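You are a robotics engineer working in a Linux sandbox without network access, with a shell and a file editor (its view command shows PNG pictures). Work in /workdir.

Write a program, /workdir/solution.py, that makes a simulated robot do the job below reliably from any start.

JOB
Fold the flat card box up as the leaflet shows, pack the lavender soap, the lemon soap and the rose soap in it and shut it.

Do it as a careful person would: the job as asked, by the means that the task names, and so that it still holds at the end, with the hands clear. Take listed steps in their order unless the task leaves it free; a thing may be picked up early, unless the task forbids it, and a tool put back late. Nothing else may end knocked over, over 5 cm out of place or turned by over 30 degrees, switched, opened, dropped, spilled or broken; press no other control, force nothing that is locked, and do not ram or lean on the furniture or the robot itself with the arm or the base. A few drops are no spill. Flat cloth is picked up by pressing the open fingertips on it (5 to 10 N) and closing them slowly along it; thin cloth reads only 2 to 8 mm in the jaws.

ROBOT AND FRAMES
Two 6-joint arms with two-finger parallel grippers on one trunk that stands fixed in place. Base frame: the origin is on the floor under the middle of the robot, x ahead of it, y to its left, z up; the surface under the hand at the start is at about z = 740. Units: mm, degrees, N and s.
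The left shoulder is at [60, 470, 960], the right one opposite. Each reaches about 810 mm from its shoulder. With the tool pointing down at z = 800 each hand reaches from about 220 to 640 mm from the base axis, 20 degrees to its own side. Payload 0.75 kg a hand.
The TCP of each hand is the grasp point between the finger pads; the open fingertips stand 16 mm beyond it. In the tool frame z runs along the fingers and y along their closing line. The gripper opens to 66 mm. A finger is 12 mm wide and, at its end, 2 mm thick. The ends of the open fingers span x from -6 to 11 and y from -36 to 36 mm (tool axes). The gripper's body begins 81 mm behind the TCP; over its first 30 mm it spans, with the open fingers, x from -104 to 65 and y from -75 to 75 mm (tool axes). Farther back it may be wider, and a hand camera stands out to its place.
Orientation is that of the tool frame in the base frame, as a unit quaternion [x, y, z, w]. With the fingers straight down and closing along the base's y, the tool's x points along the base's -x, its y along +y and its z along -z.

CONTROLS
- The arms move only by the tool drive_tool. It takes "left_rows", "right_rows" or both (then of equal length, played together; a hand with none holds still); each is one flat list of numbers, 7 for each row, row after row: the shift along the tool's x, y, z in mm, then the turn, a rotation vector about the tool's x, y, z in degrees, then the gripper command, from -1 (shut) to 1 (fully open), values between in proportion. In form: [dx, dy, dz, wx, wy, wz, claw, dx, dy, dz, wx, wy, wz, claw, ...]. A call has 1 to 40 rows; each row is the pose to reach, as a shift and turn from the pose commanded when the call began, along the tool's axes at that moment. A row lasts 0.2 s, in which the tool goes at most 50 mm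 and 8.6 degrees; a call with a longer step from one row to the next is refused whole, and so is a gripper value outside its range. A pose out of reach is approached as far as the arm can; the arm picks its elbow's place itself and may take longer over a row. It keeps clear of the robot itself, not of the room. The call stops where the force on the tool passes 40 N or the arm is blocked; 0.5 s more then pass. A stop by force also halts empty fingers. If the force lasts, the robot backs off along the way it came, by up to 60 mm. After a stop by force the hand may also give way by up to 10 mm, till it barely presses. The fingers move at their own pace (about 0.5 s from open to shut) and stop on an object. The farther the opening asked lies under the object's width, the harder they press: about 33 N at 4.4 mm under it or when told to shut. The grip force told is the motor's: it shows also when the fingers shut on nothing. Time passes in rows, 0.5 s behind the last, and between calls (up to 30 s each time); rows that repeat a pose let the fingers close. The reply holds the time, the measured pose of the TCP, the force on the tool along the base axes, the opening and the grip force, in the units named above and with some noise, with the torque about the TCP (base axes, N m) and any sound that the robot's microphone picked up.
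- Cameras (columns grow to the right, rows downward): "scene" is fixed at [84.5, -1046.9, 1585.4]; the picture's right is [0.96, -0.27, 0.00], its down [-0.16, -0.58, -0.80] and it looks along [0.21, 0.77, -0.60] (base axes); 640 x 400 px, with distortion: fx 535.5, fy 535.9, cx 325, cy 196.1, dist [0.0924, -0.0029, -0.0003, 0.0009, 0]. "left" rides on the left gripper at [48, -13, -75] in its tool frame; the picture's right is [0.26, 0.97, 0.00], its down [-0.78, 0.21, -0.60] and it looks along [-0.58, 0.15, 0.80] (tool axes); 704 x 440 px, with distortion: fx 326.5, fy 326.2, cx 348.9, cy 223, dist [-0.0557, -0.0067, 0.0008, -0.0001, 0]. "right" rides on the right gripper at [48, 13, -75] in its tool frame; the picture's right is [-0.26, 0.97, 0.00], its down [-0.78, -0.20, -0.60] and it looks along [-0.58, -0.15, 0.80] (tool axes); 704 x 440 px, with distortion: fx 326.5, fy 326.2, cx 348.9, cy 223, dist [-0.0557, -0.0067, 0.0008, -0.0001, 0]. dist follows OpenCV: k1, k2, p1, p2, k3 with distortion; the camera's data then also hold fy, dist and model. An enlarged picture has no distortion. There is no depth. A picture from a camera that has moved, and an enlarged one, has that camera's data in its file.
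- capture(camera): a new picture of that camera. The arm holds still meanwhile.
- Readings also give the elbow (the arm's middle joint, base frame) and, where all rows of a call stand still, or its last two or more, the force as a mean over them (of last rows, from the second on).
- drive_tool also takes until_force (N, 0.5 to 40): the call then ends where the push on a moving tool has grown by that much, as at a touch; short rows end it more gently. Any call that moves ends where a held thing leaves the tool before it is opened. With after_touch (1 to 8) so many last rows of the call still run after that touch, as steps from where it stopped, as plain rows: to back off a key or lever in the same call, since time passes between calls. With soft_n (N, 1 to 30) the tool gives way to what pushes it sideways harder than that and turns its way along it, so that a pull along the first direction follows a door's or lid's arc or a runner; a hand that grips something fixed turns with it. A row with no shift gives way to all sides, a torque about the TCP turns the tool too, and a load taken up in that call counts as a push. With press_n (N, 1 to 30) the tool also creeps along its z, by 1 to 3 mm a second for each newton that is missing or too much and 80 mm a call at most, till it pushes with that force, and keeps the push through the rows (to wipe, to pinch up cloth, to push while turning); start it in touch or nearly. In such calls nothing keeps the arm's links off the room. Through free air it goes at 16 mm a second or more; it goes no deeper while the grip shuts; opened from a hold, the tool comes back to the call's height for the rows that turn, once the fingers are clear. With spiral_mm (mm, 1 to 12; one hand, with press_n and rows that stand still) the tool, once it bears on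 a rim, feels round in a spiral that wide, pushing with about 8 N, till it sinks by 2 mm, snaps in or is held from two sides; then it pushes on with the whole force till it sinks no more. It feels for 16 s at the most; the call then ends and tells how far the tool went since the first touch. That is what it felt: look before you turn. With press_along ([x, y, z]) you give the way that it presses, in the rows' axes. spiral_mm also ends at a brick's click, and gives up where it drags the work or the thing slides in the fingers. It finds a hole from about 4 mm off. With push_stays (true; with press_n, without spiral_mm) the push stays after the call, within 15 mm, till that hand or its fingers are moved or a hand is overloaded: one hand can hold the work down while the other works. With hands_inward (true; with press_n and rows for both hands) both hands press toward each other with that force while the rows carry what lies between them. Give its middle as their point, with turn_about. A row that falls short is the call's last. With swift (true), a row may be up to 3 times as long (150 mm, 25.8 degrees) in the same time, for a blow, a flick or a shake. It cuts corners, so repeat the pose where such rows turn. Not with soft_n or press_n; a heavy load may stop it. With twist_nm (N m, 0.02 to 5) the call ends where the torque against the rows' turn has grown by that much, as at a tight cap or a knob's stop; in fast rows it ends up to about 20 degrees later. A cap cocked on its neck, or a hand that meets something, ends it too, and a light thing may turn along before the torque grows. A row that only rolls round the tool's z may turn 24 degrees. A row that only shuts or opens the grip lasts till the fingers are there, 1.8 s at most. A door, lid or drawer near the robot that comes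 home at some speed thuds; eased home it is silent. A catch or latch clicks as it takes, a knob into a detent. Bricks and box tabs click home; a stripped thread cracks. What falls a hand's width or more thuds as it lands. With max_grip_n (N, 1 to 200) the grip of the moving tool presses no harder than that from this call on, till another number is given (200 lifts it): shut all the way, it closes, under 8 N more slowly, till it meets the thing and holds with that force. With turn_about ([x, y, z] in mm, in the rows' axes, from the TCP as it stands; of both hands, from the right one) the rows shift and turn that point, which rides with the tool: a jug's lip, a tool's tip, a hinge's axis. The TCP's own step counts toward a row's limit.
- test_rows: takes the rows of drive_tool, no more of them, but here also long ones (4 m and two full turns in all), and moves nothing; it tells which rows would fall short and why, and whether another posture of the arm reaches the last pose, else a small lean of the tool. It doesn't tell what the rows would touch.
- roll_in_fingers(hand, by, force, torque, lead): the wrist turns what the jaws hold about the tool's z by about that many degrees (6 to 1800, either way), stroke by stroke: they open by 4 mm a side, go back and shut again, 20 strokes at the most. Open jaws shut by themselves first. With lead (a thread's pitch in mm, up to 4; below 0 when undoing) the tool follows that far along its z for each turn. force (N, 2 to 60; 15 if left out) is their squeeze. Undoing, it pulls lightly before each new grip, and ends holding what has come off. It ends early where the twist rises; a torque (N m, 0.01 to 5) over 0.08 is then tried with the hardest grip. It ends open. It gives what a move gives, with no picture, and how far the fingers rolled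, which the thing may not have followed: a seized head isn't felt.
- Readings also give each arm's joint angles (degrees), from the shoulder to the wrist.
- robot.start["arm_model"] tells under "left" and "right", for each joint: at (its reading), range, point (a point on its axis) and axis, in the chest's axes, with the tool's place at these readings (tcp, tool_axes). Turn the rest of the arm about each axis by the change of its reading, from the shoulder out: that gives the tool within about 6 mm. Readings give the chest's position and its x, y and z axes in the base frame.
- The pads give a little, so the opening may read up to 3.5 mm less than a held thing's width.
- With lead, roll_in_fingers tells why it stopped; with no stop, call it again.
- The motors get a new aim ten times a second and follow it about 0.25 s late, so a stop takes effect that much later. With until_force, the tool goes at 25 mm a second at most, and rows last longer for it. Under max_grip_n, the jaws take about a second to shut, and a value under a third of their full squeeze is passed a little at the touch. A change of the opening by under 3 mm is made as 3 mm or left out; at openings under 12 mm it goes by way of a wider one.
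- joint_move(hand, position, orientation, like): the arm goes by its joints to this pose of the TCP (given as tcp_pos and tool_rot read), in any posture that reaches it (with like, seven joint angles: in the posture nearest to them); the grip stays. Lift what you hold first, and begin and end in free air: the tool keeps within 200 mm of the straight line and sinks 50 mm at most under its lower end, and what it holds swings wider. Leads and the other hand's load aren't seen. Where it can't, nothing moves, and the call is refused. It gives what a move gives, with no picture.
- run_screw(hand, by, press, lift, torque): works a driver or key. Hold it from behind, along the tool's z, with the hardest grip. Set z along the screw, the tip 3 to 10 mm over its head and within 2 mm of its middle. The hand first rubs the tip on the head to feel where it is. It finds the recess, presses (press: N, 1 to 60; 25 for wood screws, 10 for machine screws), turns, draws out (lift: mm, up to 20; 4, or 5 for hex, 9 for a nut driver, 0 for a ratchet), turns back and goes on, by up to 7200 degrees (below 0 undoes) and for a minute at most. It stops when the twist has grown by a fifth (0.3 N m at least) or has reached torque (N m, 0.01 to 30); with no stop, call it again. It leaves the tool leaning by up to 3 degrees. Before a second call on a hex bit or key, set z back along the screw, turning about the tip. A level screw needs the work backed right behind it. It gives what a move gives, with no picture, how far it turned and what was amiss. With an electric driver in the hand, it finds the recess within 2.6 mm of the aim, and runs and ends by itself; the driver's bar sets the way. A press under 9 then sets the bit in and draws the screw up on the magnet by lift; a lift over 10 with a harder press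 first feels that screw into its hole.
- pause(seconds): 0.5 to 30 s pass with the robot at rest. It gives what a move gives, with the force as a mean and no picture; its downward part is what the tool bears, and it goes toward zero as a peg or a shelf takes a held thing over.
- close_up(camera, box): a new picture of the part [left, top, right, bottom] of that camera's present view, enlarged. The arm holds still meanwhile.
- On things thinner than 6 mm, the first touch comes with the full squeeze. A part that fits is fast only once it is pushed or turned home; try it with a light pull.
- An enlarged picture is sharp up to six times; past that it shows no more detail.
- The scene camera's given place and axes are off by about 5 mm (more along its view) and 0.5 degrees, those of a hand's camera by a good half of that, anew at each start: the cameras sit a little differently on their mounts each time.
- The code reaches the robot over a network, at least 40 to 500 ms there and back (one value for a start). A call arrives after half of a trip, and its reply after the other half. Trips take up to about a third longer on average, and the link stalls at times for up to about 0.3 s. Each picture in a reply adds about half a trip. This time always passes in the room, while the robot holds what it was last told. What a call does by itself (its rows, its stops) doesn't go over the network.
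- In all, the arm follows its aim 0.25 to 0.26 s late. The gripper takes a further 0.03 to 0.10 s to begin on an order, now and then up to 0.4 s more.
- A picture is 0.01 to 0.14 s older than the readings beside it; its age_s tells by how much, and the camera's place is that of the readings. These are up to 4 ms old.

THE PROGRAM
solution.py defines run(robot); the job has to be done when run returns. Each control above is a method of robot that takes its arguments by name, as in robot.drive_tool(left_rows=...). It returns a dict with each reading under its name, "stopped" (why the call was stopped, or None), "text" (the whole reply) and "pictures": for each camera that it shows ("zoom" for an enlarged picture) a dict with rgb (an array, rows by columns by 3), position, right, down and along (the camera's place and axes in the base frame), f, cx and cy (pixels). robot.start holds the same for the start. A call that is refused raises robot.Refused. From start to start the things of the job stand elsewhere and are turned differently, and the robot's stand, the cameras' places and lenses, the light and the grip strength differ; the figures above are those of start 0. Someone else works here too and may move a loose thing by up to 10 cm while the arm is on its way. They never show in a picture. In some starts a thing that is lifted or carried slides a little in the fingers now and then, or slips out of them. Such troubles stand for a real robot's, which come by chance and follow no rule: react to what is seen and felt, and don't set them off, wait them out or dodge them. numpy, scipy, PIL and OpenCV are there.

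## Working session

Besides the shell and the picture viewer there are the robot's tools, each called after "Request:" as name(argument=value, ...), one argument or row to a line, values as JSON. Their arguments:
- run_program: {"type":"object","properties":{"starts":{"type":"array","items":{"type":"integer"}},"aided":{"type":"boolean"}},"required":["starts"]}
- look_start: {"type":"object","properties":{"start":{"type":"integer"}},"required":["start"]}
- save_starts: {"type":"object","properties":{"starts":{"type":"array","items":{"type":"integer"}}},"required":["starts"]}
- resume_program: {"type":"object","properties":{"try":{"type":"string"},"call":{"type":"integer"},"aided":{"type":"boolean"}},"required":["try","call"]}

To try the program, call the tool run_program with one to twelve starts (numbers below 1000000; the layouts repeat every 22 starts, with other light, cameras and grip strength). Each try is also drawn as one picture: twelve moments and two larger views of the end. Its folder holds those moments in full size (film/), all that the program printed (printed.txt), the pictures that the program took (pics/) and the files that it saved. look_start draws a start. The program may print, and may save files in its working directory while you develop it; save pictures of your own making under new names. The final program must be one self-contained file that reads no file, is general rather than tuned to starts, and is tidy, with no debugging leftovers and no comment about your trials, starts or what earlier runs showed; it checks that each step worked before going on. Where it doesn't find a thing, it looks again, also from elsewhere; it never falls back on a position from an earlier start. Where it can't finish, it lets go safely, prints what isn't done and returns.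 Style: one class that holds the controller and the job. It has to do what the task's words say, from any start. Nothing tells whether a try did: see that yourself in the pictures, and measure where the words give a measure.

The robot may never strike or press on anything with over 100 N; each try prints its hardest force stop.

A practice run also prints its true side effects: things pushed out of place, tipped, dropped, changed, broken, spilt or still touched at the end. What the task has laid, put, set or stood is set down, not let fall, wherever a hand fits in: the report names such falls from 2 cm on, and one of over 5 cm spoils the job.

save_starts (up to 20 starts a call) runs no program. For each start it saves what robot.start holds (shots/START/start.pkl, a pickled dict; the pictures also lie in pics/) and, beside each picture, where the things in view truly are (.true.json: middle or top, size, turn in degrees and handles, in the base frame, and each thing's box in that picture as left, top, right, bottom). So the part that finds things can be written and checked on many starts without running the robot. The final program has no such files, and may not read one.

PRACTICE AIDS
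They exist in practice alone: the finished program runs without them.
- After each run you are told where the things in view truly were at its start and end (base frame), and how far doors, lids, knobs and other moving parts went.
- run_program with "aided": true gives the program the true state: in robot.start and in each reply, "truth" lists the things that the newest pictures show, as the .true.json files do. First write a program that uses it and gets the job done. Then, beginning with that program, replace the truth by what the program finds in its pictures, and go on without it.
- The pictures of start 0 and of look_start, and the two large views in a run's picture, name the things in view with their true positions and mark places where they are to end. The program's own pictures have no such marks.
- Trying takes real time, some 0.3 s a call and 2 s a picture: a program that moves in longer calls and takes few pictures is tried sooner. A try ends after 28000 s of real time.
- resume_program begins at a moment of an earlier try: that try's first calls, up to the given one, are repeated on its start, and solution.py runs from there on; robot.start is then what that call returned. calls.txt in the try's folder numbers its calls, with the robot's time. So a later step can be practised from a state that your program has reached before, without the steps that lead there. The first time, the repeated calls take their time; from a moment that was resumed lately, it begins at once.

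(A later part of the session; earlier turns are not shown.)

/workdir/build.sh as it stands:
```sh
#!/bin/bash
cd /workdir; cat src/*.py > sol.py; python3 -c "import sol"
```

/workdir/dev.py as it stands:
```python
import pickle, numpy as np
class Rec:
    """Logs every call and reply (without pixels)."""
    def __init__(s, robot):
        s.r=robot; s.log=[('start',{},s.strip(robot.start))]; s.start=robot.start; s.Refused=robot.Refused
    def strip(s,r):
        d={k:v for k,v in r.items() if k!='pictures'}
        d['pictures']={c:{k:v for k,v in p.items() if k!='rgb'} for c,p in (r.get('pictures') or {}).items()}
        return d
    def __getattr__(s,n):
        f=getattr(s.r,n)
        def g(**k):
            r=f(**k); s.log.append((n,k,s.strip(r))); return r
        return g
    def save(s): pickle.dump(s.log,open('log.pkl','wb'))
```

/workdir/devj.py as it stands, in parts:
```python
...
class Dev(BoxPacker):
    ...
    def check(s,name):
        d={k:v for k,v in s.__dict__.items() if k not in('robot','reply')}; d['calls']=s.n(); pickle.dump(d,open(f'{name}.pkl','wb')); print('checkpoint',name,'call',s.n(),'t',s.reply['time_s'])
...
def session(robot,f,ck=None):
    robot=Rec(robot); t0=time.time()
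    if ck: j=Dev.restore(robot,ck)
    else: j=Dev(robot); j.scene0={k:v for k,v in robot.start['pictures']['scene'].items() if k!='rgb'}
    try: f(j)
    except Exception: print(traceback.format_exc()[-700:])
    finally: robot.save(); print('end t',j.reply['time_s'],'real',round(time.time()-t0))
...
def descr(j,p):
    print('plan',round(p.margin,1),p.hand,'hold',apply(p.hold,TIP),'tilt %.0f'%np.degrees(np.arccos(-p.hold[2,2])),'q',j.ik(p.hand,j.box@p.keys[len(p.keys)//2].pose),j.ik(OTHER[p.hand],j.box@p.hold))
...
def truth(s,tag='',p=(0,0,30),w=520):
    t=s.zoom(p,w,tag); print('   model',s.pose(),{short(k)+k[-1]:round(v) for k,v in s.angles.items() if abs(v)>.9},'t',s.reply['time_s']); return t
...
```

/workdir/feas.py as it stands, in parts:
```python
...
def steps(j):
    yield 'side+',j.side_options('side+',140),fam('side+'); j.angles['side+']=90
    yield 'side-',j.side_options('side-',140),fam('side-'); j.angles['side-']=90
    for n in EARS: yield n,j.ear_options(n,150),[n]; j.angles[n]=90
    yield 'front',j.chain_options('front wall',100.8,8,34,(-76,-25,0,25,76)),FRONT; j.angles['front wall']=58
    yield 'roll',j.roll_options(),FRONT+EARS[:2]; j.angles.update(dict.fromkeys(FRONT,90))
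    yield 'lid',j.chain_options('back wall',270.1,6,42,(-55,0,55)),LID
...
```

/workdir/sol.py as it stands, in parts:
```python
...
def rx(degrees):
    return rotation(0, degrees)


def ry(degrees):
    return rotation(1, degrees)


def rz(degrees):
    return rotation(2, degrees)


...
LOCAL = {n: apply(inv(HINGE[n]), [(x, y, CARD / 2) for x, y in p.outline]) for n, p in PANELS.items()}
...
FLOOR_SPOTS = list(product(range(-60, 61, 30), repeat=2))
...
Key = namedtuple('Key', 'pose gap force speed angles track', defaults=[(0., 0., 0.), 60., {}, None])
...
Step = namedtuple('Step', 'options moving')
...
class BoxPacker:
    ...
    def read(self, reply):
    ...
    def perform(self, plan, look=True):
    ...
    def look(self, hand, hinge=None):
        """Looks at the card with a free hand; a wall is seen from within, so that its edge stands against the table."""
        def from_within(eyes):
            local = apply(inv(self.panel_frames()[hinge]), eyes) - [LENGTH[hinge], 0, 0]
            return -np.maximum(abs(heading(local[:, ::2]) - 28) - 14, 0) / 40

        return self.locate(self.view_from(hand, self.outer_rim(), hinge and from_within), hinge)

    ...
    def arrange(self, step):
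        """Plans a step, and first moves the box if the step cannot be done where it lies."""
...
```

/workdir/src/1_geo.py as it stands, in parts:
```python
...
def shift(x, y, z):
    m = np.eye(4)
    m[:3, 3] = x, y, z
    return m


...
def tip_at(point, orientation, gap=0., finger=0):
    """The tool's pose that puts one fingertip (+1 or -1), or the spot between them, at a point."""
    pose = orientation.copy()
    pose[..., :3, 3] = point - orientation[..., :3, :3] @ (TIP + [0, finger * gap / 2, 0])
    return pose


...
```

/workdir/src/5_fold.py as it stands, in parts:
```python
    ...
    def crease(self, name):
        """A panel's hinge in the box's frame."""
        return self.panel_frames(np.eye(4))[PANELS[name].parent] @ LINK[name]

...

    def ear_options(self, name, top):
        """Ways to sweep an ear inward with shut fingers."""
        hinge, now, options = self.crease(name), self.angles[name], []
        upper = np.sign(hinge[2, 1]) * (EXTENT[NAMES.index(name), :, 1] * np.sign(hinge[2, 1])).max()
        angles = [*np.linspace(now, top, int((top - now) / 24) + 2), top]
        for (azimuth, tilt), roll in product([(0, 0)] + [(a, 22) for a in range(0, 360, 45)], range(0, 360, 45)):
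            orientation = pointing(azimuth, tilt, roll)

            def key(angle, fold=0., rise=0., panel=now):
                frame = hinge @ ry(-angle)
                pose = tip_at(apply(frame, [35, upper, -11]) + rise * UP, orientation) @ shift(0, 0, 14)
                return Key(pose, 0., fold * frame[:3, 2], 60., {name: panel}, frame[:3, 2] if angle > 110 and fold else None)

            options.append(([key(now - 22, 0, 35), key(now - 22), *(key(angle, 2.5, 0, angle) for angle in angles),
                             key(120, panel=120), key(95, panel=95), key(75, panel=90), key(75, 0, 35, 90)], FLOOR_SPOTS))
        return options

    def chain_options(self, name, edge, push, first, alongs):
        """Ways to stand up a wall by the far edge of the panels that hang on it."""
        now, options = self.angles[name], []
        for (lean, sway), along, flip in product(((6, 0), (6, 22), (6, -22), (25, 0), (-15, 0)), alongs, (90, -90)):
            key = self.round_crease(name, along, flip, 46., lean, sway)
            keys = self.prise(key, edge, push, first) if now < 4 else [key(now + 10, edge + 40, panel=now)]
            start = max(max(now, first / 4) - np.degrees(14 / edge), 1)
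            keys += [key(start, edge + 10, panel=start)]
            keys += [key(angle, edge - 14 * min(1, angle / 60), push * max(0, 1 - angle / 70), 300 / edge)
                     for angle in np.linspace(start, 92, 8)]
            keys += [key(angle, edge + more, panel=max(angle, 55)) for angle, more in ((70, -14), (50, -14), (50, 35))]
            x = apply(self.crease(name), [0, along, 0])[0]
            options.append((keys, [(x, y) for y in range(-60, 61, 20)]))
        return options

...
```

```bash
cd /workdir; cat $(ls -d runs/* | tail -1)/printed.txt | cut -c1-260
```

```text
plan 10.0 right hold [-40.  40.   3.] tilt 35 q [ 33.6  43.3  83.2   7.2  54.9 -15.6] [  73.5   56.8   63.7  -41.5   51.2 -149. ]
 13:-0/-0/15 26:-14/-2/9 14:1/-2/16 32:3/-0/19 55:1/0/11 78:1/0/10 100:-4/-1/10 122:-5/-2/6 145:4/-0/13 145:1/0/13128
  truth  [339.0, -128.0, 741.0] 135.0 0 {'ls': 84, 'lfe': -6, 'lbe': -6}
   model [ 336.8 -127.8  742.5  -45.2] {'s+': 85} t 193.8
carry right [355. -80.] -33.17812885957705
plan 10.0 left hold [20. 40.  3.] tilt 33 q [ 65.4  41.7  86.5  -4.4  46.8 125. ] [39.8 42.9 92.8 51.1 36.5 59.3]
 13:4/2/17 26:3/3/17 14:-2/2/16 32:-3/1/10 55:-6/-1/9 78:-4/-2/14 100:-2/-2/15 122:-0/-2/14 145:4/2/20 145:1/3/1982
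  truth  [359.0, -82.0, 741.0] 147.0 0 {'ls': 84, 'lfe': -6, 'rs': 85, 'rfe': -10, 'lbe': -6, 'rbe': -10}
   model [356.9 -81.9 742.5 -32.9] {'s+': 85, 's-': 85} t 285.0
checkpoint sides call 105 t 285.0
plan 10.0 right hold [-30. -60.   3.] tilt 16 q [ 46.3  45.5  73.8   6.4  39.2 -15. ] [ 70.5  64.3  41.7  -9.   60.8 -14. ]
 126:-10/-2/14 148:-6/-2/14 148:-7/-2/1396
  truth  [359.0, -81.0, 741.0] 147.0 0 {'rs': 85, 'rbe': -10, 'ls': 84, 'lbe': -6, 'rfe': -10, 'lfe': 1}
   model [356.  -81.2 742.5 -32.6] {'s+': 85, 's-': 85, 'fe+': 90} t 326.5
plan 10.0 left hold [ 30. -60.   3.] tilt 1 q [55.9 47.2 67.5 -0.  65.3 23.3] [ 47.7  34.8  99.9   0.7  46.  157. ]
 126:27/5/37 148:-30/-2/9 148:-14/-2/6123
  truth  [362.0, -86.0, 741.0] 146.0 0 {'lbe': -6, 'ls': 84, 'rbe': -10, 'rs': 85, 'lfe': 1}
   model [360.  -85.  742.5 -34.1] {'s+': 85, 's-': 85, 'fe+': 90, 'fe-': 90} t 372.3
plan 10.0 right hold [-30.  30.   3.] tilt 3 q [ 42.5  26.4 107.4  -0.   46.2  76.6] [ 60.2  61.4  46.2   0.   69.5 135.5]
 126:-3/-2/28 148:-8/-2/31 148:-9/-2/27110
  truth  [364.0, -84.0, 741.0] 146.0 0 {'rs': 85, 'fw': 1, 'rfe': 3, 'ls': 84, 'rbe': -10}
   model [362.3 -82.7 742.5 -33.7] {'s+': 85, 's-': 85, 'fe+': 90, 'fe-': 90, 'be+': 90} t 413.8
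carry left [ 370. -100.] -9.748488060172184
plan 10.0 right hold [-0. 60.  3.] tilt 5 q [ 50.2  22.2 115.1  -0.   42.7  60.3] [ 57.1  63.9  41.2   2.2  70.4 166.7]
 126:4/2/35  ! 469.8 stopped in row 2 (right hand): the force on the tool passed its limit at 40 N (the readings are from after the stop); the commanded pose is now the measured one {}
                                                   ~~~~~~~~~^^^
  File "/workdir/sol.py", line 868, in perform
    return self.follow(plan.hand, plan.keys)
           ~~~~~~~~~~~^^^^^^^^^^^^^^^^^^^^^^
  File "/workdir/sol.py", line 844, in follow
    self.move(paths, speed=key.speed)
    ~~~~~~~~~^^^^^^^^^^^^^^^^^^^^^^^^
  File "/workdir/sol.py", line 309, in move
    self.play(rows, **options)
    ~~~~~~~~~^^^^^^^^^^^^^^^^^
  File "/workdir/sol.py", line 342, in play
    raise Trouble(self.reply['stopped'] or short[0])
sol.Trouble: stopped in row 2 (right hand): the force on the tool passed its limit at 40 N (the readings are from after the stop); the commanded pose is now the measured one

end t 469.8 real 936
```

```bash
cd /workdir; export OMP_NUM_THREADS=1 OPENBLAS_NUM_THREADS=1
python3 - <<'E'
s=open('src/5_fold.py').read()
a=s.index('    def ear_options'); b=s.index('    def chain_options')
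s=s[:a]+'''    def twist_options(self, name, top, rest, radius, depth):
        """Ways to pinch a panel from its upper end and turn it about its hinge."""
        hinge, now, options = self.crease(name), self.angles[name], []
        upper = np.sign(hinge[2, 1])
        end = (LOCAL[name][abs(LOCAL[name][:, 0] - radius) < 15, 1] * upper).max()
        for sway, flip in product((0, -12, 12), (0, 180)):
            grip = rz(sway) @ rx(90 * upper) @ rz(flip)

            def key(angle, gap=0., back=0., speed=60.):
                pose = hinge @ ry(-angle) @ tip_at([radius, upper * (end - depth), 0], grip)
                return Key(pose @ shift(0, 0, -back), gap, np.zeros(3), speed, {name: angle})

            keys = [key(now, 34, depth + 22), key(now, 34), *map(key, np.linspace(now, top, 9)), key(top, speed=0),
                    *map(key, np.linspace(top, rest, 4)[1:]), key(rest, 22), key(rest, 22, depth + 22)]
            options.append((keys, FLOOR_SPOTS))
        return options

'''+s[b:]
open('src/5_fold.py','w').write(s)
E
./build.sh; sed -i 's/j.ear_options(n,150),\[n\]/j.twist_options(n,153,90,33,15),[n,"side"+n[-1]]/' feas.py; time python3 feas.py 6 2,3,4,5
cat > solution.py <<'E'
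import sys; sys.path.insert(0,'/workdir')
from feas import *
def job(j):
    for n in EARS: j.angles[n]=-8
    for n in EARS:
        p=j.arrange(Step(j.twist_options(n,153,90,33,15),[n,'side'+n[-1]])); descr(j,p); j.perform(p,look=False); j.angles[n]=90
        print(j.look(p.hand)); j.truth()
    j.check('ears')
def run(robot): session(robot,job,'039_start1/sides')
E
time python3 dry.py
```

```text
6 front ear+ here 0 0.01s
 400 # # # # # # | # # # # # . | # # # # # # | # # # # # # | # # # # # # | # # # # # #
 385 # # # # # . | # # # # . . | # # # # # . | # # # # # # | # # # # # # | # # # # # #
 370 # # # # . . | # # # # . . | # # # # # 4 | # # # # # 4 | # # # # 4 # | # # # # # #
 355 # # # . . . | # # # 6 4 . | # # # # 5 . | # # # # 1 . | # # # 8 9 0 | # # 5 # # #
 340 # # # # # # | # # 9 6 . . | # # # 7 4 3 | # # # 7 5 2 | # # # 5 7 5 | # 5 5 # # #
 325 # # # # # # | # # # # # # | # # 8 7 6 4 | # # 7 6 2 8 | # # 7 7 6 . | # # 3 1 # #
 310 # # # # # # | # # # # # # | # # # # # # | # 8 6 6 6 . | # 3 5 2 4 4 | # # . . . .
6 front ear- here 0 0.01s
 400 # # # # # # | # # # # # . | # # # # # # | # # # # # # | # # # # # # | # # # # # #
 385 # # # # # . | # # # # . . | # # # # # . | # # # # # # | # # # # # # | # # # # # #
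 370 # # # # . . | # # # # . . | # # # # # . | # # # # # . | # # # # . # | # # # # # #
 355 # # # . . . | # # # . . . | # # # # . . | # # # # . . | # # # . . . | # # . # # #
 340 # # # # # # | # # 9 . . . | # # # . . . | # # # . . . | # # # . . . | # 0 . # # #
 325 # # # # # # | # # # # # # | # # 8 0 . . | # # 9 . . . | # # 5 . . . | # # . . # #
 310 # # # # # # | # # # # # # | # # # # # # | # 9 9 2 . . | # . . . . . | # # . . . .
6 back ear+ here 0 0.00s
 400 # # # # # # | # # # # # . | # # # # # # | # # # # # # | # # # # # # | # # # # # #
 385 # # # # # . | # # # # . . | # # # # # . | # # # # # # | # # # # # # | # # # # # #
 370 # # # # . . | # # # # . . | # # # # # . | # # # # # . | # # # # 3 # | # # # # # #
 355 # # # . . . | # # # 5 . . | # # # # . . | # # # # . . | # # # 1 . . | # # 9 # # #
 340 # # # # # # | # # 8 4 . . | # # # 9 3 . | # # # 2 1 . | # # # 5 . 4 | # 9 9 # # #
 325 # # # # # # | # # # # # # | # # 8 5 2 . | # # 9 3 0 0 | # # 9 9 3 . | # # 9 7 # #
 310 # # # # # # | # # # # # # | # # # # # # | # 9 9 8 2 0 | # 9 9 5 6 3 | # # 9 9 4 7
6 back ear- here 0 0.00s
 400 # # # # # # | # # # # # . | # # # # # # | # # # # # # | # # # # # # | # # # # # #
 385 # # # # # . | # # # # . . | # # # # # . | # # # # # # | # # # # # # | # # # # # #
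 370 # # # # . . | # # # # . . | # # # # # . | # # # # # . | # # # # 0 # | # # # # # #
 355 # # # . . . | # # # . . . | # # # # . . | # # # # . . | # # # 3 . . | # # 5 # # #
 340 # # # # # # | # # . . . . | # # # . . . | # # # . . . | # # # 1 1 0 | # 6 5 # # #
 325 # # # # # # | # # # # # # | # # . . . . | # # . . . . | # # . . . . | # # 6 5 # #
 310 # # # # # # | # # # # # # | # # # # # # | # . . . . . | # . . . . . | # # . . . .
carry left [ 340. -120.] -20.91634668569331
plan 10.0 right hold [-60.  60.   3.] tilt 7 q [42.7 62.4 39.8 12.  89.3 39.3] [ 62.   59.4  50.4   6.9  70.6 -28.4]
(None, 0)
   model [ 340.  -120.   742.5  -20.9] {'s+': 85, 's-': 85, 'fe+': 90, 'fe-': -8, 'be+': -8, 'be-': -8} t 46.8
plan 10.0 left hold [ 60. -60.   3.] tilt 2 q [64.5 48.8 64.9 -4.  62.7 22.5] [ 41.2  31.7 106.3  -1.2  40.7 156.1]
  File "/workdir/solution.py", line 6, in job
    p=j.arrange(Step(j.twist_options(n,153,90,33,15),[n,'side'+n[-1]])); descr(j,p); j.perform(p,look=False); j.angles[n]=90
                                                                                     ~~~~~~~~~^^^^^^^^^^^^^^
  File "/workdir/sol.py", line 863, in perform
    self.park(plan.hand)
    ~~~~~~~~~^^^^^^^^^^^
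  File "/workdir/sol.py", line 469, in park
    self.travel(hand, Way(self.park_pose(hand), self.gap[hand]))
    ~~~~~~~~~~~^^^^^^^^^^^^^^^^^^^^^^^^^^^^^^^^^^^^^^^^^^^^^^^^^
  File "/workdir/sol.py", line 453, in travel
    raise Trouble(f'the {hand} hand finds no free path')
sol.Trouble: the left hand finds no free path

end t 49.8 real 1
real	0m6.176s
user	0m10.459s
sys	0m0.271s

real	0m1.890s
user	0m1.767s
sys	0m0.092s
```

```bash
cd /workdir && ls && wc -l src/*.py devj.py feas.py dry.py solution.py
```

```text
__pycache__
body.py
build.sh
cal1.pkl
cal1.py
cal2.py
cal3.py
cal4.py
cal5.py
ctl.py
dev.py
devj.py
dry.py
exp.py
feas.py
flat.py
kfit.py
kin.py
last.sh
old_drag.txt
ov.py
pics
r.sh
runs
shots
sol.py
solution.py
src
start0
sumr.py
tools.py
v
  197 src/1_geo.py
  279 src/2_ctl.py
  240 src/3_vis.py
  186 src/4_plan.py
  112 src/5_fold.py
   80 src/6_move.py
   77 devj.py
   35 feas.py
   20 dry.py
    9 solution.py
 1235 total
```

```bash
cd /workdir && cat src/1_geo.py src/2_ctl.py
```

```text
"""Folds a flat card box as its leaflet shows, packs three soaps in it and shuts it.

Poses are 4 x 4 matrices in mm, angles are in degrees. The box's own frame lies under the middle
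of its floor, with y toward the front wall and z up.
"""
import heapq
from collections import namedtuple
from itertools import product

import cv2
import numpy as np
from scipy.ndimage import distance_transform_edt, map_coordinates
from scipy.optimize import least_squares
from scipy.spatial.transform import Rotation


def rotation(axis, degrees):
    c, s = np.cos(np.radians(degrees)), np.sin(np.radians(degrees))
    i, j = (axis + 1) % 3, (axis + 2) % 3
    m = np.zeros(np.shape(degrees) + (4, 4))
    m[..., 3, 3] = m[..., axis, axis] = 1
    m[..., i, i] = m[..., j, j] = c
    m[..., j, i], m[..., i, j] = s, -s
    return m


def rx(degrees):
    return rotation(0, degrees)


def ry(degrees):
    return rotation(1, degrees)


def rz(degrees):
    return rotation(2, degrees)


def shift(x, y, z):
    m = np.eye(4)
    m[:3, 3] = x, y, z
    return m


inv = np.linalg.inv


def apply(pose, points):
    return np.asarray(points, float) @ np.swapaxes(pose[..., :3, :3], -1, -2) + (
        pose[..., None, :3, 3] if np.ndim(points) > 1 else pose[..., :3, 3])


def unit(v):
    return v / (np.linalg.norm(v, axis=-1, keepdims=True) + 1e-9)


def to_vector(pose):
    """A pose as shift and rotation vector."""
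    return np.r_[pose[:3, 3], Rotation.from_matrix(pose[:3, :3]).as_rotvec(degrees=True)]


def to_pose(vector):
    pose = shift(*vector[:3])
    pose[:3, :3] = cv2.Rodrigues(np.radians(vector[3:6]))[0]
    return pose


def blend(a, b, t):
    return a @ to_pose(t * to_vector(inv(a) @ b))


def heading(v):
    return np.degrees(np.arctan2(v[..., 1], v[..., 0]))


def pointing(azimuth, tilt, roll):
    """The tool's orientation when it points down, tilted toward an azimuth."""
    return rz(azimuth) @ ry(180 - tilt) @ rz(roll)


def distance_map(blocked):
    """Each square's distance from the blocked ones, below zero among them."""
    return (distance_transform_edt(~blocked) - distance_transform_edt(blocked)) * CELL


# The arms.
HANDS = ('left', 'right')
OTHER = {'left': 'right', 'right': 'left'}
SIGN = {'left': -1, 'right': 1}
SHOULDER = {'left': np.array([60, 470, 960.]), 'right': np.array([60, -470, 960.])}
UPPER_ARM, FOREARM, WRIST = (59.55, 0, 300), 300, 199.7
JOINT_MIN = np.array([-175, -104, 2, -175, -105, -175.])
JOINT_MAX = np.array([175, 70, 178, 175, 126, 175.])
JOINT_FRICTION = np.array([.23, .75, .55, .2, .2, .4])      # degrees by which a joint trails
JOINT_STIFFNESS = np.array([1.33, 4.3, 3.7, 1.05, 1.25, .5])  # N m per degree
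PLATE_FRONT, PLATE_BOTTOM, PLATE_TOP = 171, 773, 833        # the plate that carries the arms
TIP = np.array([2.5, 0, 16.])                               # between the fingertips, tool frame
OPEN = 66.

# Spheres (x, y, z, radius) that fill a finger and the rest of a hand, in the tool frame.
FINGER = np.array([(2.5, 1.5, 12, 4), (-.5, 3.5, 5, 4.5), (5.5, 3.5, 5, 4.5), (-3, 6, -5, 6), (7, 6, -5, 6),
                   (-6, 9, -16, 8), (9, 9, -16, 8), (-10, 12, -28, 10), (12, 12, -28, 10),
                   (-14, 15, -42, 12), (15, 15, -42, 12), (-17, 16, -58, 13), (17, 16, -58, 13)])
PALM = np.array([(x, y, -90, 18) for x in (-7, 7) for y in (-61, -37, -12, 12, 37, 61)]
                + [(55, -13, -86, 18), (55, 13, -86, 18), (32, 0, -103, 22), (-92, 0, -118, 35),
                   (-52, 0, -122, 24), (-4, -14, -115, 33), (-4, 14, -115, 33)])
CUFF = np.array([(0, 0, z, 38) for z in (-152, -180, -205)])
FINGERS = np.stack([FINGER, FINGER * [1, -1, 1, 1]], 1).reshape(-1, 4)
SLEEVE = np.array([(0, 0, z, 36) for z in range(0, FOREARM, 45)])      # in the forearm's frame
RADII = np.vstack([FINGERS, PALM, CUFF, SLEEVE])[:, 3]

# The table, and a map of it in small squares.
TABLE, TALLEST, CELL = 740., 280., 5.
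MAP = np.stack(np.meshgrid(np.arange(-100, 900, CELL), np.arange(-800, 800, CELL), TABLE, indexing='ij'), -1)[:, :, 0]

# The card: each panel with its parent, its hinge's middle, the heading from the hinge to the
# panel's far edge, and its outline, all as they lie in the flat blank.
CARD = 3.
Panel = namedtuple('Panel', 'parent hinge heading outline')


def both_halves(half):
    return half + [(-x, y) for x, y in reversed(half)]


def mirrored_pair(name, parent, hinge, head, outline):
    return {name + end: Panel(parent and parent.replace('*', end), (s * hinge[0], hinge[1]),
                              90 + s * (head - 90), [(s * x, y) for x, y in outline[::s]])
            for end, s in (('+', 1), ('-', -1))}


PANELS = {
    'floor': Panel(None, (0, 0), 0, both_halves([(91.5, -96.5), (91.5, 96.5)])),
    **mirrored_pair('side', 'floor', (91.5, 0), 0, [(91.5, -93), (139.2, -93), (139.2, 93), (91.5, 93)]),
    **mirrored_pair('front ear', 'side*', (115, 93), 90,
                    [(94.3, 93), (137.3, 93), (137.3, 133.3), (127.2, 153.2), (94.3, 153.2)]),
    **mirrored_pair('back ear', 'side*', (115, -93.5), -90,
                    [(94.3, -148), (127.3, -148), (137.3, -128), (137.3, -93), (94.3, -93)]),
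    'front wall': Panel('floor', (0, 96.5), 90, both_halves([(92.5, 96.5), (92.5, 144.5)])),
    'wall top': Panel('front wall', (0, 144.5), 90, both_halves([(88.7, 144.5), (88.5, 151.5)])),
    'inner wall': Panel('wall top', (0, 151.5), 90, both_halves([
        (88.4, 151.5), (85.9, 197.3), (67.7, 197.3), (66, 200.3), (34, 200.3), (32.3, 197.3)])),
    'back wall': Panel('floor', (0, -96.5), -90, both_halves([(91.3, -145), (91.3, -96.5)])),
    'lid': Panel('back wall', (0, -145), -90, both_halves([(87.5, -327), (87.5, -145)])),
    **mirrored_pair('wing', 'lid', (87.3, -240), 0,
                    [(87.5, -319.8), (126.7, -304.8), (126.7, -194.5), (121.8, -184), (116.1, -174),
                     (110, -165), (103, -157.2), (95, -151.9), (87.5, -150.3)]),
    'flap': Panel('lid', (0, -327), -90, both_halves([(70.3, -366.6), (81.5, -327)])),
}
NAMES = list(PANELS)
# A hinge's frame has x toward the panel's far edge and y along the crease.
HINGE = {n: shift(*p.hinge, CARD / 2) @ rz(p.heading) for n, p in PANELS.items()}
LOCAL = {n: apply(inv(HINGE[n]), [(x, y, CARD / 2) for x, y in p.outline]) for n, p in PANELS.items()}
LENGTH = {n: LOCAL[n][:, 0].max() for n in NAMES}
EXTENT = np.array([[LOCAL[n].min(0), LOCAL[n].max(0)] for n in NAMES])
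LINK = {n: inv(HINGE[p.parent]) @ HINGE[n] for n, p in PANELS.items() if p.parent}
FLOOR_SPOTS = list(product(range(-60, 61, 30), repeat=2))


def rim_samples():
    """Points along the panels' edges: panel number, point, direction along the edge and out of it."""
    found = []
    for number, name in enumerate(NAMES):
        for a, b in zip(LOCAL[name], np.roll(LOCAL[name], -1, 0)):
            along = unit(b - a)
            found += [(number, a + along * t, along, np.cross(along, [0, 0, 1]))
                      for t in np.arange(2.5, np.linalg.norm(b - a) - 2, 4)]
    return [np.array(column) for column in zip(*found)]


RIM_PANEL, RIM_POINT, RIM_ALONG, RIM_OUT = rim_samples()

# A picture without distortion, its camera, and its pixels sorted by colour.
View = namedtuple('View', 'rgb lens pose warmth table card')
# A waypoint: the tool's pose, the opening, and the force that the fingertips are to exert.
Way = namedtuple('Way', 'pose gap force', defaults=[(0., 0., 0.)])
# A waypoint in the box's frame, with its speed (none: a rest), the hinges' angles there, and the
# direction in which a lag is to be made up by more force.
Key = namedtuple('Key', 'pose gap force speed angles track', defaults=[(0., 0., 0.), 60., {}, None])
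# A step: its optional lists of keys, each with the spots to hold the floor at, and the panels that move.
Step = namedtuple('Step', 'options moving')
# One way of doing a step: the working hand and its keys, and how the other hand holds the card.
Plan = namedtuple('Plan', 'margin hand keys hold')
UP = np.array([0, 0, 1.])


def tip_at(point, orientation, gap=0., finger=0):
    """The tool's pose that puts one fingertip (+1 or -1), or the spot between them, at a point."""
    pose = orientation.copy()
    pose[..., :3, 3] = point - orientation[..., :3, :3] @ (TIP + [0, finger * gap / 2, 0])
    return pose


class Trouble(Exception):
    """A step could not be made as planned."""


class BoxPacker:
    """The controller of the two arms and the job."""

    def __init__(self, robot):
        self.robot = robot
        self.joints = {}                                    # as read
        self.read(robot.start)
        self.offset = {h: np.zeros(6) for h in HANDS}       # true joint angles less those read
        self.mount0 = {h: inv(self.fk(h, self.joints[h])) @ self.camera_pose(robot.start['pictures'][h])
                       for h in HANDS}
        self.mount = dict(self.mount0)
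        self.optics = {h: (self.lens(robot.start['pictures'][h]), robot.start['pictures'][h]['rgb'].shape[1::-1])
                       for h in HANDS}
        self.aim = dict(self.joints)                        # where the joints are wanted
        self.commanded = {h: self.fk(h, self.joints[h]) for h in HANDS}
        self.slip = {h: np.zeros(6) for h in HANDS}         # which way each joint moved last
        self.gap = {h: OPEN for h in HANDS}
        self.force = {h: np.zeros(3) for h in HANDS}
        self.holding = {}                                   # the poses in which hands press on the card
        self.box = shift(0, 0, TABLE)
        self.angles = dict.fromkeys(NAMES, 0.)
        self.room = self.tall = None
        self.solids = []
        self.random = np.random.default_rng(0)

    # ------------------------------------------------------------------ kinematics

    @staticmethod
    def links(hand, q):
        """The frames of the six joints and of the tool."""
        s = SIGN[hand]
        frames = [shift(*SHOULDER[hand]) @ rz(s * q[..., 0])]
        for step in (ry(q[..., 1]), shift(*UPPER_ARM) @ ry(q[..., 2]), shift(0, 0, FOREARM) @ rz(s * q[..., 3]),
                     ry(q[..., 4]), rz(s * q[..., 5]), shift(0, 0, WRIST)):
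            frames.append(frames[-1] @ step)
        return frames

    def fk(self, hand, q):
        return self.links(hand, q)[-1]

    @staticmethod
    def ik(hand, pose):
        """Joint angles with the elbow up and the wrist bent down; NaN where out of reach."""
        s, upper = SIGN[hand], np.linalg.norm(UPPER_ARM)
        wrist = pose[..., :3, 3] - pose[..., :3, 2] * WRIST - SHOULDER[hand]
        cos = ((wrist ** 2).sum(-1) - upper ** 2 - FOREARM ** 2) / (2 * upper * FOREARM)
        bend = np.arccos(np.where(abs(cos) <= 1, cos, np.nan))
        crank = np.arctan2(UPPER_ARM[0], UPPER_ARM[2])
        q2 = np.degrees(np.arctan2(np.hypot(wrist[..., 0], wrist[..., 1]), wrist[..., 2]) - crank
                        - np.arctan2(FOREARM * np.sin(bend), upper + FOREARM * np.cos(bend)))
        q3 = np.degrees(bend + crank)
        w = ry(-q2 - q3) @ rz(-heading(wrist)) @ pose
        return np.stack([s * heading(wrist), q2, q3, s * heading(w[..., :2, 2]),
                         np.degrees(np.arccos(np.clip(w[..., 2, 2], -1, 1))),
                         s * heading(w[..., 2, :2] * [-1, 1])], -1)

    def yielding(self, hand, q, force):
        """How far the soft joints give under a force that the fingertips exert."""
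        frames, s = self.links(hand, q), SIGN[hand]
        axes = np.stack([k * f[..., :3, i] for f, i, k in zip(frames, (2, 1, 1, 2, 1, 2), (s, 1, 1, s, 1, s))], -2)
        arms = apply(frames[-1], TIP)[..., None, :] - np.stack([f[..., :3, 3] for f in frames[:6]], -2)
        return (np.cross(axes, arms) * np.asarray(force)[..., None, :]).sum(-1) / 1000 / JOINT_STIFFNESS

    @staticmethod
    def sag(q):
        return np.array([0, -.43 - np.sin(np.radians(q[1] + 11.2)), -.55, 0, 0, 0])

    def tool(self, hand):
        """Where the tool truly is."""
        return self.fk(hand, self.joints[hand] + self.offset[hand])

    def wanted(self, hand):
        return self.aim[hand] + self.offset[hand]

    # ------------------------------------------------------------------ driving the arms

    def read(self, reply):
        self.reply = reply
        for hand in HANDS:
            coarse = np.delete(np.array(reply[hand + '_joint angles'], float), 2)
            pose = shift(*reply[hand + '_tcp_pos'])
            pose[:3, :3] = Rotation.from_quat(reply[hand + '_tool_rot']).as_matrix()
            fine = self.ik(hand, pose)
            self.joints[hand] = fine if abs(fine - coarse).max() < 1 else coarse

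    def settle(self, hand, q):
        """Commands true joint angles outright, so that the commanded pose is known again."""
        q = q - self.offset[hand]
        pose = self.fk(hand, q + self.sag(q))
        self.read(self.robot.joint_move(hand=hand, position=list(pose[:3, 3]), like=list(np.insert(q, 2, 0)),
                                        orientation=list(Rotation.from_matrix(pose[:3, :3]).as_quat())))
        self.commanded[hand], self.aim[hand], self.force[hand] = pose, q, np.zeros(3)
        self.slip[hand] = np.clip((q - self.joints[hand]) / JOINT_FRICTION, -1, 1)

    def move(self, paths, speed=60., turn=30., **options):
        """Moves each hand in straight lines through its waypoints, all hands in step."""
        now = {h: Way(self.fk(h, self.wanted(h)), self.gap[h], self.force[h]) for h in paths}
        rows = []
        for k in range(max(map(len, paths.values()))):
            goal = {h: path[min(k, len(path) - 1)] for h, path in paths.items()}
            steps = 1
            for h in paths:
                d = to_vector(inv(now[h].pose) @ goal[h].pose)
                steps = max(steps, 5 * np.linalg.norm(d[:3]) / speed, 5 * np.linalg.norm(d[3:]) / turn,
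                            abs(goal[h].gap - now[h].gap) / 20,
                            np.linalg.norm(np.subtract(goal[h].force, now[h].force)) / 2.5)
            for t in np.linspace(0, 1, int(np.ceil(steps - .01)) + 1)[1:]:
                rows.append({h: (self.ik(h, blend(now[h].pose, goal[h].pose, t)),
                                 now[h].gap + t * (goal[h].gap - now[h].gap),
                                 now[h].force + t * np.subtract(goal[h].force, now[h].force)) for h in paths})
            now = goal
        self.play(rows, **options)

    def play(self, rows, **options):
        """Drives through rows of (true joint angles, opening, force), making up for sag, friction and give."""
        hands = list(rows[0])
        if not all(((q > JOINT_MIN) & (q < JOINT_MAX)).all() for row in rows for q, _, _ in row.values()):
            raise Trouble('a move is out of reach')
        last, poses = dict(self.commanded), []
        for row in rows:
            new = {}
            for h, (true, self.gap[h], self.force[h]) in row.items():
                q = true - self.offset[h]
                self.slip[h] = np.clip(self.slip[h] + (q - self.aim[h]) / .08, -1, 1)
                self.aim[h] = q
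                new[h] = self.fk(h, q + self.sag(q) + JOINT_FRICTION * self.slip[h]
                                 + self.yielding(h, true, self.force[h]))
            d = np.array([to_vector(inv(last[h]) @ new[h]) for h in hands])
            parts = int(max(np.linalg.norm(d[:, :3], axis=1).max() / 48, np.linalg.norm(d[:, 3:], axis=1).max() / 8.3))
            poses += [{h: (blend(last[h], new[h], t), self.gap[h]) for h in hands}
                      for t in np.linspace(0, 1, parts + 2)[1:]]
            last = new
        for first in range(0, len(poses), 40):
            batch = poses[first:first + 40]
            flat = {h + '_rows': [round(float(v), 4) for row in batch for v in
                                  (*to_vector(inv(self.commanded[h]) @ row[h][0]),
                                   np.clip(2 * row[h][1] / OPEN - 1, -1, 1))] for h in hands}
            self.read(self.robot.drive_tool(**flat, **options))
            self.commanded.update({h: batch[-1][h][0] for h in hands})
            short = [v for k, v in self.reply.items() if 'out of reach' in k]
            if self.reply['stopped'] or short:
                for h in hands:
                    self.aim[h], self.force[h] = self.joints[h], np.zeros(3)
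                    self.commanded[h] = self.fk(h, self.joints[h])
                raise Trouble(self.reply['stopped'] or short[0])

    # ------------------------------------------------------------------ keeping clear

    def panel_frames(self, box=None, **angles):
        """Each panel's frame: its hinge's frame, turned with the panel."""
        angles = {**self.angles, **angles}
        frames = {'floor': (self.box if box is None else box) @ HINGE['floor']}
        for name in NAMES[1:]:
            frames[name] = frames[PANELS[name].parent] @ LINK[name] @ ry(-angles[name])
        return frames

    def spheres(self, hand, q, gap):
        """Centres and radii of spheres that fill an arm: fingers, palm, then the links."""
        frames = self.links(hand, q)
        own = np.vstack([FINGERS, PALM, CUFF])
        spread = np.zeros((len(own), 3))
        spread[:len(FINGERS), 1] = np.sign(FINGERS[:, 1]) / 2
        centres = apply(frames[-1], own[:, :3] + spread * np.asarray(gap)[..., None, None])
        return np.concatenate([centres, apply(frames[2], SLEEVE[:, :3])], -2), RADII

    def off_robot(self, hand, q):
        """How far an arm keeps from the robot's plate and its own shoulder."""
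        centres, radii = self.spheres(hand, q, OPEN)
        ahead = centres[..., 0] - PLATE_FRONT
        above = np.maximum(centres[..., 2] - PLATE_TOP, PLATE_BOTTOM - centres[..., 2])
        plate = np.hypot(np.maximum(ahead, 0), np.maximum(above, 0)) + np.minimum(np.maximum(ahead, above), 0) - 6
        shoulder = np.linalg.norm(centres - np.clip(centres, SHOULDER[hand] - 130 * UP, SHOULDER[hand]), axis=-1) - 90
        return (np.minimum(plate, shoulder) - radii).min(-1)

    def clearance(self, hand, q, gap, panels=None, tips=0):
        """How far an arm keeps from the robot, the table, things on it and the given panels.

        So many spheres at the fingers' ends may touch the table and the panels."""
        centres, radii = self.spheres(hand, q, gap)
        height = centres[..., 2] - self.box[2, 3]
        room = np.maximum(self.lookup(self.tall, centres) + np.maximum(height - 60, 0) / 4, height - TALLEST)
        room[..., tips:] = np.minimum(room, height)[..., tips:]
        for pose, half in self.solids:
            room = np.minimum(room, np.linalg.norm(np.maximum(abs(apply(inv(pose), centres)) - half, 0), axis=-1))
        for name, frame in (panels or {}).items():
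            local, (low, high) = apply(inv(frame), centres[..., tips:, :]), EXTENT[NAMES.index(name)]
            room[..., tips:] = np.minimum(room[..., tips:], np.linalg.norm(
                local - np.clip(local, low, high), axis=-1) - CARD / 2)
        return np.minimum((room - radii).min(-1), self.off_robot(hand, q))

    @staticmethod
    def between(a, b, links_only=False):
        """The room between the spheres of two arms."""
        a, b = a.astype(np.float32), b.astype(np.float32)
        square = (a ** 2).sum(-1)[..., None] + (b ** 2).sum(-1)[..., None, :] - 2 * a @ np.swapaxes(b, -1, -2)
        room = np.sqrt(np.maximum(square, 0)) - (RADII + RADII[:, None]).astype(np.float32)
        if links_only:
            room[..., :len(FINGERS) + len(PALM), :len(FINGERS) + len(PALM)] = np.inf
        return room.min((-1, -2))

    def apart(self, hand, q, gap):
        """How far an arm keeps from the other one."""
        other = OTHER[hand]
        return self.between(self.spheres(hand, q, gap)[0], self.spheres(other, self.wanted(other), self.gap[other])[0])

    @staticmethod
    def ease(q):
        """How far joint angles keep from their limits and from awkward postures, scaled to compare with mm."""
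        low, high = np.array([-120, -90, 26, -140, 14, -172]), np.array([120, 68, 172, 140, 122, 172])
        return np.nan_to_num((np.minimum(q - low, high - q) * [2, 4, 1.5, 1, 1.2, 2]).min(-1), nan=-99)

    def travel(self, hand, way):
        """Takes a free hand to a waypoint by a path in joint space that touches nothing."""
        panels, start, goal = self.panel_frames(), self.wanted(hand), self.ik(hand, way.pose)

        def room(q, gap):
            return np.minimum(self.clearance(hand, q, gap, panels), self.apart(hand, q, gap))

        if self.gap[hand] != way.gap and room(start, way.gap) < min(12, room(start, self.gap[hand]) - 1):
            gap = self.gap[hand]
        else:
            gap = way.gap
        ends = room(np.array([start, goal]), gap) - 3
        nodes = [start, goal, self.ik(hand, self.park_pose(hand))]
        for q, rise in product((start, goal), (50, 110, 200)):
            nodes.append(self.ik(hand, shift(0, 0, rise) @ self.fk(hand, q)))
        nodes = np.array(nodes)
        nodes = np.vstack([nodes, nodes[self.random.integers(len(nodes), size=120)]
                           + self.random.normal(size=(120, 6)) * [15, 15, 15, 15, 15, 50]])
        usable = (self.ease(nodes) > 0) & (room(nodes, gap) > 20)
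        usable[:2] = True
        nodes = nodes[usable]

        def free(a, b):
            q = np.linspace(nodes[a], nodes[b], int(abs(nodes[a] - nodes[b]).max() / 2) + 3)
            middles = self.fk(hand, q)[:, :3, 3]
            needed = np.min([end + np.linalg.norm(middles - self.fk(hand, nodes[i])[:3, 3], axis=1) / 8
                             for i, end in enumerate(ends)], axis=0)
            return (room(q, gap) > np.minimum(needed, 20)).all()

        def length(a, b):
            return np.linalg.norm((nodes[a] - nodes[b]) * [2, 2, 1.5, 1, 1, 1]) + 10

        queue, seen = [(0., 0., [0])], set()
        while queue:
            _, cost, path = heapq.heappop(queue)
            if path[-1] in seen or len(path) > 1 and not free(*path[-2:]):
                continue
            if path[-1] == 1:
                break
            seen.add(path[-1])
            for n in set(range(len(nodes))) - seen:
                more = cost + length(path[-1], n)
                heapq.heappush(queue, (more + length(n, 1), more, path + [n]))
        else:
            raise Trouble(f'the {hand} hand finds no free path')
        rows = []
        for a, b in zip(nodes[path], nodes[path[1:]]):
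            poses = self.fk(hand, np.linspace(a, b, 11))
            d = np.array([to_vector(step) for step in inv(poses[:-1]) @ poses[1:]])
            steps = max(np.linalg.norm(d[:, :3], axis=1).max() / 4.2, np.linalg.norm(d[:, 3:], axis=1).max() / .75)
            rows += [*np.linspace(a, b, int(steps) + 2)[1:], b]
        self.play([{hand: (q, gap, np.zeros(3))} for q in rows] + [{hand: (goal, way.gap, np.zeros(3))}])

    @staticmethod
    def park_pose(hand):
        return shift(340, -440 * SIGN[hand], 1060) @ pointing(10 * SIGN[hand], 0, 0)

    def park(self, *hands):
        for hand in hands:
            if abs(self.wanted(hand) - self.ik(hand, self.park_pose(hand))).max() > 1:
                self.travel(hand, Way(self.park_pose(hand), self.gap[hand]))

    @staticmethod
    def lookup(grid, points):
        """A map's values under points."""
        index = np.moveaxis(np.nan_to_num(points[..., :2] - MAP[0, 0, :2]), -1, 0) / CELL
        return map_coordinates(grid, index, order=1, mode='nearest')
```

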